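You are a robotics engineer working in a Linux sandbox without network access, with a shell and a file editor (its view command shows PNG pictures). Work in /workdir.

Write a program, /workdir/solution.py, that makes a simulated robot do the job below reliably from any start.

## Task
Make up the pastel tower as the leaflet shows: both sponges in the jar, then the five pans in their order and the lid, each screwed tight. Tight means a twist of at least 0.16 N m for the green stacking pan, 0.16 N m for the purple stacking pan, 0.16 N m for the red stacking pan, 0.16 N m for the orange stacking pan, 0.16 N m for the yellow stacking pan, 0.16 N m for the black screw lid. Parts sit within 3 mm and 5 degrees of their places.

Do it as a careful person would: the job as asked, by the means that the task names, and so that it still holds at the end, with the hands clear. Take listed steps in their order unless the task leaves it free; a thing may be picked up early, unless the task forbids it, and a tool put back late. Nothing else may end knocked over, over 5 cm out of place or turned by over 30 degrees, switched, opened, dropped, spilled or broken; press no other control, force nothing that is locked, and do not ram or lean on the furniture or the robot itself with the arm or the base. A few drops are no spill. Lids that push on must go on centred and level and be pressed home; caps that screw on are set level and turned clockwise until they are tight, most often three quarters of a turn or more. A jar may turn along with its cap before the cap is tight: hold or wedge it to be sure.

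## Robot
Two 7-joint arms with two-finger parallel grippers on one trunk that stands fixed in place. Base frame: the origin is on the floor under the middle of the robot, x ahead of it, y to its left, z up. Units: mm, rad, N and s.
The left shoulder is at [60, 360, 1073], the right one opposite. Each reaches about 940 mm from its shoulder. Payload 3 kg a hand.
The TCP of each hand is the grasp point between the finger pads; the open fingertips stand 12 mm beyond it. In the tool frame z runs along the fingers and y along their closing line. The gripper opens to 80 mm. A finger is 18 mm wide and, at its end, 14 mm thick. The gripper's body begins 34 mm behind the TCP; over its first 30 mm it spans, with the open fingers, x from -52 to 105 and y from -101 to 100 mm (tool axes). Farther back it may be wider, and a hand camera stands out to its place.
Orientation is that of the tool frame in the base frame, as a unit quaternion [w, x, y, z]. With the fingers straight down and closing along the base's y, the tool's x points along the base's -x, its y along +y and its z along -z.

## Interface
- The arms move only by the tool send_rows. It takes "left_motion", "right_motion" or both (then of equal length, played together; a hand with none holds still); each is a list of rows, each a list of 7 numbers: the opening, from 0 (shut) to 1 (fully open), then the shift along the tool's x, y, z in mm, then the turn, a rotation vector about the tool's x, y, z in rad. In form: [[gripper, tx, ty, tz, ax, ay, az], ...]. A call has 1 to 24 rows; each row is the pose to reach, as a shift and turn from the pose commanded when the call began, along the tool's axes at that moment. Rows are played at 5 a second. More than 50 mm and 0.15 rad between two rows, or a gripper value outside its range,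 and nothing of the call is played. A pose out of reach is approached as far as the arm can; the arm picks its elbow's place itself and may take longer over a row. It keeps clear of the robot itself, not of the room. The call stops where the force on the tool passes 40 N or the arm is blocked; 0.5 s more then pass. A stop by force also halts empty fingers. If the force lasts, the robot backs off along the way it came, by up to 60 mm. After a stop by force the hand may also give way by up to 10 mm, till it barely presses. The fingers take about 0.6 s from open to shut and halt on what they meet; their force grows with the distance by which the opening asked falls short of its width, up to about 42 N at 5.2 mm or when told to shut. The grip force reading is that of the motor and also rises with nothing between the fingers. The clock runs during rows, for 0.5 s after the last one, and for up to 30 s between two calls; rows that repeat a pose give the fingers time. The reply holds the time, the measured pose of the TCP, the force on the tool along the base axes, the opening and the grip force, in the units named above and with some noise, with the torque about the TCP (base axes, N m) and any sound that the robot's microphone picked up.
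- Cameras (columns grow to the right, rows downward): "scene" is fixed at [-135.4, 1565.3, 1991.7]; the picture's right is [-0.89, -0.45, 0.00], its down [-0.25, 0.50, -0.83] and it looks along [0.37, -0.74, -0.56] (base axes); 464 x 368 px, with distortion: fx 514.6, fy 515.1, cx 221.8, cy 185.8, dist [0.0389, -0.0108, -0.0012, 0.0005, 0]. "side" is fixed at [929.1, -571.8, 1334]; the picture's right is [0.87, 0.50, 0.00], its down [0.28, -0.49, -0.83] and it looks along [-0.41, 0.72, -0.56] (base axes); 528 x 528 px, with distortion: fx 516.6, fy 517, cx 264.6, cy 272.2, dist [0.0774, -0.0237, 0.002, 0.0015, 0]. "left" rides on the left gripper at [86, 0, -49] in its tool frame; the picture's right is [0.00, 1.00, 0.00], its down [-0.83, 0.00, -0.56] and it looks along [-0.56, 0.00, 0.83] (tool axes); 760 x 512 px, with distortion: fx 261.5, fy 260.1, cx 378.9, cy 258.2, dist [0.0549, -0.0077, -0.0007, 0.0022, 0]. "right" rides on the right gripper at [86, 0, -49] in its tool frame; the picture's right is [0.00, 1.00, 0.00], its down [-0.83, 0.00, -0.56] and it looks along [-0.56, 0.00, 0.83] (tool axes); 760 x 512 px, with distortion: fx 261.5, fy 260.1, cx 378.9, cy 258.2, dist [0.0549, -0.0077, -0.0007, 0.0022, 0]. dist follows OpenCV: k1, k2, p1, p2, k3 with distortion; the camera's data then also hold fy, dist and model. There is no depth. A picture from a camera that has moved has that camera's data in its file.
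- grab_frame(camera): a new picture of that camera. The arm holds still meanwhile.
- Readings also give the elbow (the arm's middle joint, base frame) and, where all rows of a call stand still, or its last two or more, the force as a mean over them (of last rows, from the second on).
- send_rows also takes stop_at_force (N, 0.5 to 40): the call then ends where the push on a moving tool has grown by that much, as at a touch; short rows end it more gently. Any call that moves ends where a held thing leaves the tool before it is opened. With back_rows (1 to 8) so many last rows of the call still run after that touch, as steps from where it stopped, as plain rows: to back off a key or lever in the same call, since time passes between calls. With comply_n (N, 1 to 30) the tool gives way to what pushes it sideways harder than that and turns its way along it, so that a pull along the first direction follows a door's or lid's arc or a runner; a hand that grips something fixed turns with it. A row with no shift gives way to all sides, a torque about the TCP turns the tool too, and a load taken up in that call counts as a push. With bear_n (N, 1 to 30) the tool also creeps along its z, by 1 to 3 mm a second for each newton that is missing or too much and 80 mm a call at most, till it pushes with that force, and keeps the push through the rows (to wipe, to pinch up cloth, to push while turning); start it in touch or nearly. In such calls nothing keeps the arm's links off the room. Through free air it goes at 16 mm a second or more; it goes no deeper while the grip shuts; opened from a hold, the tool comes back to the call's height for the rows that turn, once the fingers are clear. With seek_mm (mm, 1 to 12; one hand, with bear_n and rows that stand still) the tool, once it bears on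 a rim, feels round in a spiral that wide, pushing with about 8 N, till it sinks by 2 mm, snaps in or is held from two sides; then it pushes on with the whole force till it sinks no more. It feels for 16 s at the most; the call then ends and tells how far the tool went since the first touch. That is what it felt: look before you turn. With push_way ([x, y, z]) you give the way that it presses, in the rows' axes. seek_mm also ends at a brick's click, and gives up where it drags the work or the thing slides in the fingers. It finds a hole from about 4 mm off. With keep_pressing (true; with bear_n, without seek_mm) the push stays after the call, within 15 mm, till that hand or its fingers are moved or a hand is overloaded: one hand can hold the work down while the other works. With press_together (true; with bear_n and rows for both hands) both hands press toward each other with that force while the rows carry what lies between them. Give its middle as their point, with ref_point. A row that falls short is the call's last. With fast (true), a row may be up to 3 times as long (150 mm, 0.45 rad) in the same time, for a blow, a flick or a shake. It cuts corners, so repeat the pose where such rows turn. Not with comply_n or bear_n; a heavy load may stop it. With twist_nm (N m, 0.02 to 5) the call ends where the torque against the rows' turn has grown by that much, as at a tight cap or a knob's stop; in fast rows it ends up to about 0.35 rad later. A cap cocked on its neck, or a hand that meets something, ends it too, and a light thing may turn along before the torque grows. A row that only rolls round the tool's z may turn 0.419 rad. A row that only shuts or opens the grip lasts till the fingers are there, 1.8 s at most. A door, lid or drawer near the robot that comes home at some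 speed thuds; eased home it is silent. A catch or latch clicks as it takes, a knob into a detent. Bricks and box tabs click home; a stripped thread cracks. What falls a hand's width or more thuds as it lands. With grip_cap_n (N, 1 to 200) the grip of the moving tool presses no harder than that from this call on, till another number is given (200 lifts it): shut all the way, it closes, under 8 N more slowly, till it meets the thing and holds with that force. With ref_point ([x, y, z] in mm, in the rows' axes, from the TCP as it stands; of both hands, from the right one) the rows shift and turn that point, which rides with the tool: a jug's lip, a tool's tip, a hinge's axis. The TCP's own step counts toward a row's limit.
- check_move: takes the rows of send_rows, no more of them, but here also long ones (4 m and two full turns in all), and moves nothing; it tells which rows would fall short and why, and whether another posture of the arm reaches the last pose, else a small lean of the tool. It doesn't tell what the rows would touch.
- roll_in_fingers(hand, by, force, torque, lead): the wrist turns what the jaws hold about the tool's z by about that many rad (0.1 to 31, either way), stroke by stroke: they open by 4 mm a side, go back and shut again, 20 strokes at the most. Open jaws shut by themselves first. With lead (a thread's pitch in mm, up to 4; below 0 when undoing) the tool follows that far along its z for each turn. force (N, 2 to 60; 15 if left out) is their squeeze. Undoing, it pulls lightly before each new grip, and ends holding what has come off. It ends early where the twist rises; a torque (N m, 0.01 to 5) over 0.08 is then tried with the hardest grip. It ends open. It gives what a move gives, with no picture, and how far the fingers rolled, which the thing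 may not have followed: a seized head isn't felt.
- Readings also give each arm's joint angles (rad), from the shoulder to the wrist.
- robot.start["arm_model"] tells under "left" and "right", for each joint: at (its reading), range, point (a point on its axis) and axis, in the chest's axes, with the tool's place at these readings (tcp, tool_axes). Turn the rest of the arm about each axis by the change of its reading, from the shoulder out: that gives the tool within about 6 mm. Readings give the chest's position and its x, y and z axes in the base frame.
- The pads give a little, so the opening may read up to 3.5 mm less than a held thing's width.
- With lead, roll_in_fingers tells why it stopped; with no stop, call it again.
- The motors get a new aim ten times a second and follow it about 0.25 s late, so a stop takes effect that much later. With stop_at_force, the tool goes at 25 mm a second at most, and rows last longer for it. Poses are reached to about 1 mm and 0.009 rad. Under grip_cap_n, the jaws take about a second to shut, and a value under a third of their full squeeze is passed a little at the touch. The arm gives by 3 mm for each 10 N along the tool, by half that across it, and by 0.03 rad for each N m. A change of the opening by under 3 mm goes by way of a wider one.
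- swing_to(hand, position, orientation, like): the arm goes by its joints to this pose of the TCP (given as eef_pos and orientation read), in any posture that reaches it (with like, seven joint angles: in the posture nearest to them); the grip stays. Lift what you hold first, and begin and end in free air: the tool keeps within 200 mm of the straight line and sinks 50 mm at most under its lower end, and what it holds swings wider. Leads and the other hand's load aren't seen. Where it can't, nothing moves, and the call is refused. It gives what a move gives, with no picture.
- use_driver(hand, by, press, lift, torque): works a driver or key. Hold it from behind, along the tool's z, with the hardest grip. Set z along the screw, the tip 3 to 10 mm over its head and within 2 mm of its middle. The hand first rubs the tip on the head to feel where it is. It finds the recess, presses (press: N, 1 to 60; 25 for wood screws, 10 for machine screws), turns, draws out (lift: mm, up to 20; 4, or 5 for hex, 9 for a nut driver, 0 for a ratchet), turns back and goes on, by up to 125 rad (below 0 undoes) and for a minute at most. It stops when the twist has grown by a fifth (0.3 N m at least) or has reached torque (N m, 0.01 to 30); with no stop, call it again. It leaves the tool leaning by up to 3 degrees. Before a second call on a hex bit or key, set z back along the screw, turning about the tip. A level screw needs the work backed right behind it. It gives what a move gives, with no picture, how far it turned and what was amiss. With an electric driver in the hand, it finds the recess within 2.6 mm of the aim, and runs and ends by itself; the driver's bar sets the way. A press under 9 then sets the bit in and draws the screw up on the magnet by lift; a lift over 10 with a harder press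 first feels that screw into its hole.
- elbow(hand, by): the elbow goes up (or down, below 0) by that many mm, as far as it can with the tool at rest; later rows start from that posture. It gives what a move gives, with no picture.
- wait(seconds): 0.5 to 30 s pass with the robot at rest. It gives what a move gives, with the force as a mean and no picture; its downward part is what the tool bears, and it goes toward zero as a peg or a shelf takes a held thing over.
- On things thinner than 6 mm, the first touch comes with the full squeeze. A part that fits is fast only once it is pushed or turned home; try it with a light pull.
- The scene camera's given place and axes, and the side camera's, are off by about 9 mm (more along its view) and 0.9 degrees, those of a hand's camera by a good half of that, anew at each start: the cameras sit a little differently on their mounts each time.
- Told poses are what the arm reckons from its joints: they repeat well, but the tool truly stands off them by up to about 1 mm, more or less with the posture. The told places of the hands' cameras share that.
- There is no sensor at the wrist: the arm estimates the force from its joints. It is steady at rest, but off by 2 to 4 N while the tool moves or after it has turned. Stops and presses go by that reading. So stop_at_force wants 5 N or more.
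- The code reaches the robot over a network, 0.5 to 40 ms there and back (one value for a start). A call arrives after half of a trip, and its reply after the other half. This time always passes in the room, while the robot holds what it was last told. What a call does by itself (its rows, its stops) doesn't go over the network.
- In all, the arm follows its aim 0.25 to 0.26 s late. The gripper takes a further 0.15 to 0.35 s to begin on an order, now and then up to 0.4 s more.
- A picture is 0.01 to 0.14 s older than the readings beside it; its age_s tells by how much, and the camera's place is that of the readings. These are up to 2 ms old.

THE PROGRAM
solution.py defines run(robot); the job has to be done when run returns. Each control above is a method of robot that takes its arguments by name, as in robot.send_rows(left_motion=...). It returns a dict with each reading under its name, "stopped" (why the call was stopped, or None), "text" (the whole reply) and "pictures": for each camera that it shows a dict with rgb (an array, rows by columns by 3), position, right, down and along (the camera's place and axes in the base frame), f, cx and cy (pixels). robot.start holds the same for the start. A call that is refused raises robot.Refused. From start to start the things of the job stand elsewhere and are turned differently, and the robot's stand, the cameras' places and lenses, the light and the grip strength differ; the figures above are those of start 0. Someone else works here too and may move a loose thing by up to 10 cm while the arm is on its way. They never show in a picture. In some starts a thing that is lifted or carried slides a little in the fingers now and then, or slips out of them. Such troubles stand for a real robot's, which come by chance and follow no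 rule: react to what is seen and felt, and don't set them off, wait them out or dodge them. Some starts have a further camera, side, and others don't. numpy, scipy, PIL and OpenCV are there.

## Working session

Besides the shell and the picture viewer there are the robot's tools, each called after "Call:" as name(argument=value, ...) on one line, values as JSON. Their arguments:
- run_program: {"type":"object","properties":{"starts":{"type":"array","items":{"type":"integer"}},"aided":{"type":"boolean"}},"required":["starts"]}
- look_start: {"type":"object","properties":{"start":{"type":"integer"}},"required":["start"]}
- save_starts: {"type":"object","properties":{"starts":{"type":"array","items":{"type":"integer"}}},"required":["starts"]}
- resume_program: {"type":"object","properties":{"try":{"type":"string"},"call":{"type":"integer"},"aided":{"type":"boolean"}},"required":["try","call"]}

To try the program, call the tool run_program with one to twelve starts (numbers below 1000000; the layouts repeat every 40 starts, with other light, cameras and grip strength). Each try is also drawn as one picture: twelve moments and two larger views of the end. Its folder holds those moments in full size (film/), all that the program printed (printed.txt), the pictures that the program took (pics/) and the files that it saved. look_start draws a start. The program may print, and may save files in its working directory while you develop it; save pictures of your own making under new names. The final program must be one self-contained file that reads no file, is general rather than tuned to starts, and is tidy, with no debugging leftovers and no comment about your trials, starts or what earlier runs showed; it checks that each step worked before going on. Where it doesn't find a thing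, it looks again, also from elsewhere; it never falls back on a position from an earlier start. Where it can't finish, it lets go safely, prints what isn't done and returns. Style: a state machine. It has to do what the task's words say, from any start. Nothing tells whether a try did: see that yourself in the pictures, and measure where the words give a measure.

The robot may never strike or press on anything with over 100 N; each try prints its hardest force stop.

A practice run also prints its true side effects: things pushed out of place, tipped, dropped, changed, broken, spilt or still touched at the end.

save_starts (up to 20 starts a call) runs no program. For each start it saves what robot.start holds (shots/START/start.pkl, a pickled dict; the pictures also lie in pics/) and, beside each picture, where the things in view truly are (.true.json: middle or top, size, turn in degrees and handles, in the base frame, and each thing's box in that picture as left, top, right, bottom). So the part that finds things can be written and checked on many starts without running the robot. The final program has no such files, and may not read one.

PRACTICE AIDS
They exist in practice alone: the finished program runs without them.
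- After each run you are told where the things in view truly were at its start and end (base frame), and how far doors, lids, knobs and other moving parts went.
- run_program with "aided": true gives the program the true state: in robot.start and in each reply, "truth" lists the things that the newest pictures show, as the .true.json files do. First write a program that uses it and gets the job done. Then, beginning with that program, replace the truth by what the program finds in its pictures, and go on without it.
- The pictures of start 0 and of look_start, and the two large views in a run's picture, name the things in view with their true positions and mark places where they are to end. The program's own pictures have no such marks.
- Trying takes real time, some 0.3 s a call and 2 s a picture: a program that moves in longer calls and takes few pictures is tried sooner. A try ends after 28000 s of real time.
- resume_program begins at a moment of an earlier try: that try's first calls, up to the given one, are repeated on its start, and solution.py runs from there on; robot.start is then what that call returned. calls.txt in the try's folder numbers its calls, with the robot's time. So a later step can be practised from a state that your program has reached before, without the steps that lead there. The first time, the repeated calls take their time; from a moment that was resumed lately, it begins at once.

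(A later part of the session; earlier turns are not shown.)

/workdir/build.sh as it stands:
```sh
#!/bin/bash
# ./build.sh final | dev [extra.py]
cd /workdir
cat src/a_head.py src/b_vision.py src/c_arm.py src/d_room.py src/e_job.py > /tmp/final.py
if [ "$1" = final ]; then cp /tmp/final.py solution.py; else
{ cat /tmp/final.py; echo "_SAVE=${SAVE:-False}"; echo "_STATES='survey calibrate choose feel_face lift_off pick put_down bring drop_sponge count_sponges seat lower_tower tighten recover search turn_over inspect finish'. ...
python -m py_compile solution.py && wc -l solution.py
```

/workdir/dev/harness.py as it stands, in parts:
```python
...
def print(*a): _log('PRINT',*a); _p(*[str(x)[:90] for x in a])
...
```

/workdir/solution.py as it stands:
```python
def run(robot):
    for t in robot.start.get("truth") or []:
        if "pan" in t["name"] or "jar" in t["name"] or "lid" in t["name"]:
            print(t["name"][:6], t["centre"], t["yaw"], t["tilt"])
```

Call:
resume_program(try="037_start7002", call=403, aided=true)

```text
start 7002: the program ran to its end; ended at 713 s after 0 calls; force stops 0; side effects: tower yellow is still touched; picture: runs/042_start7002/film.png
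truly, at the start (base frame, mm): sponge jar middle [653.0, -169.0, 757.0], turned -26.0 degrees; round tinting sponge middle [832.0, -49.0, 747.0], turned 180.0 degrees; round tinting sponge middle [660.0, 67.0, 747.0], turned -19.0 degrees; green stacking pan middle [786.0, -367.0, 750.0], turned -10.0 degrees; purple stacking pan middle [569.0, -116.0, 750.0], turned 176.0 degrees; red stacking pan middle [651.0, -276.0, 750.0], turned -25.0 degrees; orange stacking pan middle [787.0, -261.0, 750.0], turned -62.0 degrees; yellow stacking pan middle [775.0, 33.0, 750.0], turned -38.0 degrees; black screw lid middle [634.0, -392.0, 746.0], turned 155.0 degrees; small petal middle [592.0, 450.0, 772.0], turned 0.0 degrees; small petal middle [592.0, 400.0, 772.0], turned 0.0 degrees; small petal middle [592.0, 350.0, 772.0], turned 0.0 degrees; petal drying bar middle [578.0, 350.0, 750.0], turned -90.0 degrees; flower stand middle [713.0, 600.0, 816.0], turned -90.0 degrees; small petal middle [592.0, 300.0, 772.0], turned 0.0 degrees; large flower centre middle [698.0, 420.0, 751.0], turned -90.0 degrees
truly, at the end (base frame, mm): sponge jar middle [599.0, 110.0, 757.0], turned -158.0 degrees; green stacking pan middle [599.0, 110.0, 778.0], turned -123.0 degrees; purple stacking pan middle [599.0, 110.0, 792.0], turned -167.0 degrees; red stacking pan middle [521.0, -130.0, 750.0], turned -172.0 degrees; orange stacking pan middle [601.0, 106.0, 809.0], turned 176.0 degrees; yellow stacking pan middle [598.0, 108.0, 891.0], turned -38.0 degrees; black screw lid middle [634.0, -392.0, 746.0], turned 155.0 degrees; small petal middle [592.0, 250.0, 772.0], turned 0.0 degrees; crepe leaf middle [714.0, 265.0, 770.0], turned 0.0 degrees; small petal middle [592.0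, 300.0, 772.0], turned 0.0 degrees; petal drying bar middle [688.0, 300.0, 750.0], turned -90.0 degrees; small petal middle [592.0, 350.0, 772.0], turned 0.0 degrees; crepe leaf middle [714.0, 335.0, 770.0], turned 0.0 degrees; petal drying bar middle [578.0, 350.0, 750.0], turned -90.0 degrees; small petal middle [592.0, 400.0, 772.0], turned 0.0 degrees; large flower centre middle [698.0, 420.0, 751.0], turned -90.0 degrees
sponge [599.0, 110.0, 757.0] -158.0 0
green  [599.0, 110.0, 778.0] -123.0 0
purple [599.0, 110.0, 792.0] -167.0 0
red st [521.0, -130.0, 750.0] -172.0 0
orange [601.0, 106.0, 809.0] 176.0 9
yellow [598.0, 108.0, 891.0] -38.0 1
black  [634.0, -392.0, 746.0] 155.0 0
```

Call:
resume_program(try="037_start7002", call=497, aided=true)

```text
start 7002: the program ran to its end; ended at 879 s after 0 calls; force stops 0; side effects: none; picture: runs/043_start7002/film.png
truly, at the start (base frame, mm): sponge jar middle [653.0, -169.0, 757.0], turned -26.0 degrees; round tinting sponge middle [832.0, -49.0, 747.0], turned 180.0 degrees; round tinting sponge middle [660.0, 67.0, 747.0], turned -19.0 degrees; green stacking pan middle [786.0, -367.0, 750.0], turned -10.0 degrees; purple stacking pan middle [569.0, -116.0, 750.0], turned 176.0 degrees; red stacking pan middle [651.0, -276.0, 750.0], turned -25.0 degrees; orange stacking pan middle [787.0, -261.0, 750.0], turned -62.0 degrees; yellow stacking pan middle [775.0, 33.0, 750.0], turned -38.0 degrees; black screw lid middle [634.0, -392.0, 746.0], turned 155.0 degrees; small petal middle [592.0, 450.0, 772.0], turned 0.0 degrees; small petal middle [592.0, 400.0, 772.0], turned 0.0 degrees; small petal middle [592.0, 350.0, 772.0], turned 0.0 degrees; petal drying bar middle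 [578.0, 350.0, 750.0], turned -90.0 degrees; flower stand middle [713.0, 600.0, 816.0], turned -90.0 degrees; small petal middle [592.0, 300.0, 772.0], turned 0.0 degrees; large flower centre middle [698.0, 420.0, 751.0], turned -90.0 degrees
truly, at the end (base frame, mm): sponge jar middle [602.0, 122.0, 757.0], turned 59.0 degrees; green stacking pan middle [602.0, 122.0, 778.0], turned 94.0 degrees; purple stacking pan middle [602.0, 122.0, 792.0], turned 50.0 degrees; red stacking pan middle [521.0, -130.0, 750.0], turned -172.0 degrees; orange stacking pan middle [649.0, -107.0, 750.0], turned 18.0 degrees; yellow stacking pan middle [649.0, -107.0, 764.0], turned 161.0 degrees; black screw lid middle [597.0, -231.0, 746.0], turned 121.0 degrees; leaflet middle [1011.0, -117.0, 873.0], turned -103.0 degrees; small petal middle [592.0, 250.0, 772.0], turned 0.0 degrees; crepe leaf middle [714.0, 265.0, 770.0], turned 0.0 degrees; small petal middle [592.0, 300.0, 772.0], turned 0.0 degrees; petal drying bar middle [688.0, 300.0, 750.0], turned -90.0 degrees
sponge [602.0, 122.0, 757.0] 59.0 0
green  [602.0, 122.0, 778.0] 94.0 0
purple [602.0, 122.0, 792.0] 50.0 0
red st [521.0, -130.0, 750.0] -172.0 0
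orange [649.0, -107.0, 750.0] 18.0 0
yellow [649.0, -107.0, 764.0] 161.0 0
black  [597.0, -231.0, 746.0] 121.0 180
```

```bash
cd /workdir && ./build.sh final && md5sum solution.py solution_final_037.py
```

```text
1432 solution.py
2eeed69ae1a5afd048c5b1f84099eca3  solution.py
2eeed69ae1a5afd048c5b1f84099eca3  solution_final_037.py
```

```bash
cd /workdir && cat dev/joints.py; python3 dev/joints.py 036 2>&1 | tail -12; ./build.sh dev
```

```text
import pickle,glob,sys,numpy as np
N=['sponge jar','green stacking pan','purple stacking pan','red stacking pan','orange stacking pan','yellow stacking pan','black screw lid']
w=lambda a:(a+180)%360-180
for d in sys.argv[1:]:
    fs=sorted(glob.glob(d+'/0*.pkl')); seq=[]
    for f in fs:
        t=pickle.load(open(f,'rb'))['truth'] or []
        seq.append((f.split('/')[-1],{x['name']:x for x in t}))
    print(d)
    for lo,hi in zip(N,N[1:]):
        r0=None; out=[]
        for f,T in seq:
            if lo in T and hi in T and np.hypot(*np.subtract(T[lo]['centre'],T[hi]['centre'])[:2])<8:
                rel=T[hi]['yaw']-T[lo]['yaw']; dz=T[hi]['centre'][2]-T[lo]['centre'][2]
                if dz>40: r0=rel; out=[]
                elif r0 is not None: out.append(f'{w(rel-r0):.0f}')
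        print('  ',hi[:6],' '.join(out))
036
   green  
   purple 
   red st 
   orange 
   yellow 
   black  
1498 solution.py
```

Call:
run_program(starts=[7002,7019,7038], aided=true)

```text
start 7002: the program ran to its end; ended at 810 s after 456 calls; force stops 0; side effects: none; picture: runs/044_start7002/film.png
truly, at the start (base frame, mm): sponge jar middle [653.0, -169.0, 757.0], turned -26.0 degrees; round tinting sponge middle [832.0, -49.0, 747.0], turned 180.0 degrees; round tinting sponge middle [660.0, 67.0, 747.0], turned -19.0 degrees; green stacking pan middle [786.0, -367.0, 750.0], turned -10.0 degrees; purple stacking pan middle [569.0, -116.0, 750.0], turned 176.0 degrees; red stacking pan middle [651.0, -276.0, 750.0], turned -25.0 degrees; orange stacking pan middle [787.0, -261.0, 750.0], turned -62.0 degrees; yellow stacking pan middle [775.0, 33.0, 750.0], turned -38.0 degrees; black screw lid middle [634.0, -392.0, 746.0], turned 155.0 degrees; small petal middle [592.0, 450.0, 772.0], turned 0.0 degrees; small petal middle [592.0, 400.0, 772.0], turned 0.0 degrees; small petal middle [592.0, 350.0, 772.0], turned 0.0 degrees; petal drying bar middle [578.0, 350.0, 750.0], turned -90.0 degrees; flower stand middle [713.0, 600.0, 816.0], turned -90.0 degrees; small petal middle [592.0, 300.0, 772.0], turned 0.0 degrees; large flower centre middle [698.0, 420.0, 751.0], turned -90.0 degrees
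truly, at the end (base frame, mm): sponge jar middle [584.0, 31.0, 757.0], turned -44.0 degrees; round tinting sponge middle [584.0, 32.0, 765.0], turned 160.0 degrees; round tinting sponge middle [583.0, 32.0, 751.0], turned -37.0 degrees; green stacking pan middle [584.0, 31.0, 778.0], turned -21.0 degrees; purple stacking pan middle [584.0, 31.0, 792.0], turned -68.0 degrees; red stacking pan middle [584.0, 31.0, 806.0], turned -142.0 degrees; orange stacking pan middle [584.0, 31.0, 820.0], turned -56.0 degrees; yellow stacking pan middle [584.0, 31.0, 834.0], turned 97.0 degrees; black screw lid middle [584.0, 31.0, 845.0], turned 103.0 degrees; small petal middle [592.0, 450.0, 772.0], turned 0.0 degrees; small petal middle [592.0, 400.0, 772.0], turned 0.0 degrees; small petal middle [592.0, 350.0, 772.0], turned 0.0 degrees; small petal middle [592.0, 300.0, 772.0], turned 0.0 degrees; petal drying bar middle [578.0, 350.0, 750.0], turned -90.0 degrees; small petal middle [592.0, 250.0, 772.0], turned 0.0 degrees; crepe leaf middle [714.0, 335.0, 770.0], turned 0.0 degrees
Setback in bring: stopped in row 12 (right hand): the held thing left the tool; the comman
The tower is made up.
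calls 456 real 890

start 7019: the program ran to its end; ended at 726 s after 421 calls; force stops 0; side effects: none; picture: runs/044_start7019/film.png
truly, at the start (base frame, mm): sponge jar middle [805.0, 239.0, 757.0], turned 167.0 degrees; round tinting sponge middle [614.0, 47.0, 747.0], turned 139.0 degrees; round tinting sponge middle [755.0, -15.0, 747.0], turned -107.0 degrees; green stacking pan middle [749.0, -168.0, 750.0], turned -67.0 degrees; purple stacking pan middle [755.0, 89.0, 750.0], turned 0.0 degrees; red stacking pan middle [623.0, -165.0, 750.0], turned 141.0 degrees; orange stacking pan middle [659.0, 176.0, 750.0], turned -27.0 degrees; yellow stacking pan middle [688.0, 2.0, 750.0], turned -178.0 degrees; black screw lid middle [666.0, -273.0, 746.0], turned -65.0 degrees; crepe leaf middle [664.0, 365.0, 770.0], turned 0.0 degrees; small petal middle [542.0, 350.0, 772.0], turned 0.0 degrees; small petal middle [542.0, 400.0, 772.0], turned 0.0 degrees; crepe leaf middle [664.0, 435.0, 770.0], turned 0.0 degrees; petal drying bar middle [638.0, 400.0, 750.0], turned -90.0 degrees; small petal middle [542.0, 450.0, 772.0], turned 0.0 degrees; petal drying bar middle [528.0, 450.0, 750.0], turned -90.0 degrees
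truly, at the end (base frame, mm): sponge jar middle [538.0, -34.0, 757.0], turned 53.0 degrees; round tinting sponge middle [539.0, -34.0, 765.0], turned 26.0 degrees; round tinting sponge middle [539.0, -35.0, 751.0], turned 141.0 degrees; green stacking pan middle [538.0, -34.0, 778.0], turned -175.0 degrees; purple stacking pan middle [538.0, -34.0, 792.0], turned 20.0 degrees; red stacking pan middle [538.0, -34.0, 806.0], turned -26.0 degrees; orange stacking pan middle [538.0, -34.0, 820.0], turned -70.0 degrees; yellow stacking pan middle [538.0, -34.0, 834.0], turned -45.0 degrees; black screw lid middle [538.0, -34.0, 845.0], turned -115.0 degrees; small petal middle [542.0, 450.0, 772.0], turned 0.0 degrees; small petal middle [542.0, 500.0, 772.0], turned 0.0 degrees; small petal middle [542.0, 400.0, 772.0], turned 0.0 degrees; small petal middle [542.0, 550.0, 772.0], turned 0.0 degrees; small petal middle [542.0, 350.0, 772.0], turned 0.0 degrees; petal drying bar middle [528.0, 450.0, 750.0], turned -90.0 degrees; crepe leaf middle [664.0, 435.0, 770.0], turned 0.0 degrees
The sponge does not sit true in the fingers; it is taken afresh.
The tower is made up.
calls 421 real 811

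start 7038: the program ran to its end; ended at 780 s after 453 calls; force stops 0; side effects: none; picture: runs/044_start7038/film.png
truly, at the start (base frame, mm): sponge jar middle [699.0, -281.0, 757.0], turned 108.0 degrees; round tinting sponge middle [586.0, -53.0, 747.0], turned 19.0 degrees; round tinting sponge middle [438.0, -181.0, 747.0], turned 20.0 degrees; green stacking pan middle [467.0, -328.0, 750.0], turned 144.0 degrees; purple stacking pan middle [562.0, 49.0, 750.0], turned 19.0 degrees; red stacking pan middle [526.0, -170.0, 750.0], turned 65.0 degrees; orange stacking pan middle [631.0, 146.0, 750.0], turned -126.0 degrees; yellow stacking pan middle [704.0, 16.0, 750.0], turned -172.0 degrees; black screw lid middle [746.0, -83.0, 746.0], turned -70.0 degrees; crepe leaf middle [614.0, 315.0, 770.0], turned 0.0 degrees; small petal middle [492.0, 300.0, 772.0], turned 0.0 degrees; crepe leaf middle [614.0, 385.0, 770.0], turned 0.0 degrees; petal drying bar middle [588.0, 350.0, 750.0], turned -90.0 degrees; small petal middle [492.0, 350.0, 772.0], turned 0.0 degrees; small petal middle [492.0, 400.0, 772.0], turned 0.0 degrees; petal drying bar middle [478.0, 400.0, 750.0], turned -90.0 degrees
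truly, at the end (base frame, mm): sponge jar middle [641.0, -139.0, 757.0], turned 47.0 degrees; round tinting sponge middle [641.0, -139.0, 765.0], turned -30.0 degrees; round tinting sponge middle [640.0, -139.0, 751.0], turned -29.0 degrees; green stacking pan middle [641.0, -139.0, 778.0], turned 100.0 degrees; purple stacking pan middle [641.0, -139.0, 792.0], turned 30.0 degrees; red stacking pan middle [641.0, -139.0, 806.0], turned -83.0 degrees; orange stacking pan middle [641.0, -139.0, 820.0], turned -179.0 degrees; yellow stacking pan middle [641.0, -139.0, 834.0], turned -41.0 degrees; black screw lid middle [641.0, -139.0, 845.0], turned -18.0 degrees; small petal middle [492.0, 450.0, 772.0], turned 0.0 degrees; small petal middle [492.0, 500.0, 772.0], turned 0.0 degrees; small petal middle [492.0, 400.0, 772.0], turned 0.0 degrees; small petal middle [492.0, 350.0, 772.0], turned 0.0 degrees; petal drying bar middle [478.0, 400.0, 750.0], turned -90.0 degrees; small petal middle [492.0, 300.0, 772.0], turned 0.0 degrees; crepe leaf middle [614.0, 385.0, 770.0], turned 0.0 degrees
Setback in put_down: stopped in row 7 (right hand): the held thing left the tool; the comm
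The tower is made up.
calls 453 real 885
```

```bash
cd /workdir && ./build.sh final && md5sum solution.py solution_final_037.py; ls runs | tail -3; python3 dev/joints.py 044 2>&1 | tail
```

```text
1432 solution.py
2eeed69ae1a5afd048c5b1f84099eca3  solution.py
2eeed69ae1a5afd048c5b1f84099eca3  solution_final_037.py
044_start7002
044_start7019
044_start7038
044
   green  
   purple 
   red st 
   orange 
   yellow 
   black  
```

```bash
cd /workdir && cat > dev/joints_log.py <<'EOF'
import re,sys,numpy as np
N=['jar','gre','pur','red','ora','yel','lid']; w=lambda a:(a+180)%360-180
for d in sys.argv[1:]:
    seq=[{m[0]:(np.array(eval(m[1])),float(m[2])) for m in re.findall(r'(\w{3}) (\[[^\]]*\]) y(-?\d+)',l)} for l in open(d+'/log.txt') if ' look ' in l]
    res=[]
    for lo,hi in zip(N,N[1:]):
        r0=last=None
        for T in seq:
            if lo in T and hi in T and np.hypot(*(T[lo][0]-T[hi][0])[:2])<8:
                rel=T[hi][1]-T[lo][1]
                if T[hi][0][2]-T[lo][0][2]>40: r0,last=rel,None
                elif r0 is not None: last=w(rel-r0)
        res.append(f'{hi} {last}')
    print(d[5:],'|',', '.join(res))
EOF
python3 dev/joints_log.py runs/044_* runs/036_*; md5sum solution.py; tail -5 solution.py
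```

```text
044_start7002 | gre 7.0, pur 6.0, red 6.0, ora 6.0, yel 6.0, lid 7.0
044_start7019 | gre 6.0, pur 6.0, red 4.0, ora 7.0, yel 4.0, lid 5.0
044_start7038 | gre 3.0, pur 4.0, red 6.0, ora 5.0, yel 6.0, lid 5.0
036_start6016 | gre 6.0, pur 6.0, red -64.0, ora 5.0, yel 6.0, lid -60.0
036_start6024 | gre 4.0, pur -65.0, red 3.0, ora 4.0, yel -58.0, lid -58.0
036_start6031 | gre -62.0, pur -62.0, red 5.0, ora -9.0, yel -61.0, lid 7.0
036_start6037 | gre -63.0, pur -65.0, red 3.0, ora -64.0, yel -65.0, lid 3.0
2eeed69ae1a5afd048c5b1f84099eca3  solution.py
        print(f"Not done: {', '.join(left)}." if left else "The tower is made up.")


def run(robot):
    Job(robot).run()
```

```bash
cd /workdir && python3 - <<'EOF'
import re,glob,numpy as np
N=['jar','gre','pur','red','ora','yel','lid']; w=lambda a:(a+180)%360-180
for d in sorted(glob.glob('runs/036_*')+glob.glob('runs/044_*')):
    seq=[]; first=False
    for l in open(d+'/log.txt'):
        if l.startswith('=='): first=l.startswith('== bring')
        elif ' look ' in l:
            seq.append((first,{m[0]:(np.array(eval(m[1])),float(m[2])) for m in re.findall(r'(\w{3}) (\[[^\]]*\]) y(-?\d+)',l)})); first=False
    res=[]
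    for lo,hi in zip(N,N[1:]):
        r0=last=None
        for f,T in seq:
            if lo in T and hi in T and np.hypot(*(T[lo][0]-T[hi][0])[:2])<8:
                rel=T[hi][1]-T[lo][1]
                if T[hi][0][2]-T[lo][0][2]>40:
                    if f: r0,last=rel,None
                elif r0 is not None: last=w(rel-r0)
        res.append(last)
    print(d[5:],res)
EOF
md5sum solution.py solution_final_037.py; cmp solution.py runs/037_start7002/solution.py && echo "solution.py is the file of the last unaided batch"
```

```text
036_start6016 [6.0, 6.0, 4.0, 5.0, 6.0, 9.0]
036_start6024 [4.0, 4.0, 3.0, 4.0, 3.0, 3.0]
036_start6031 [7.0, 7.0, 5.0, 7.0, 7.0, 7.0]
036_start6037 [5.0, 4.0, 3.0, 4.0, 4.0, 3.0]
044_start7002 [7.0, 6.0, 6.0, 6.0, 6.0, 7.0]
044_start7019 [6.0, 6.0, 4.0, 7.0, 4.0, 5.0]
044_start7038 [3.0, 4.0, 6.0, 5.0, 6.0, 5.0]
2eeed69ae1a5afd048c5b1f84099eca3  solution.py
2eeed69ae1a5afd048c5b1f84099eca3  solution_final_037.py
solution.py is the file of the last unaided batch
```

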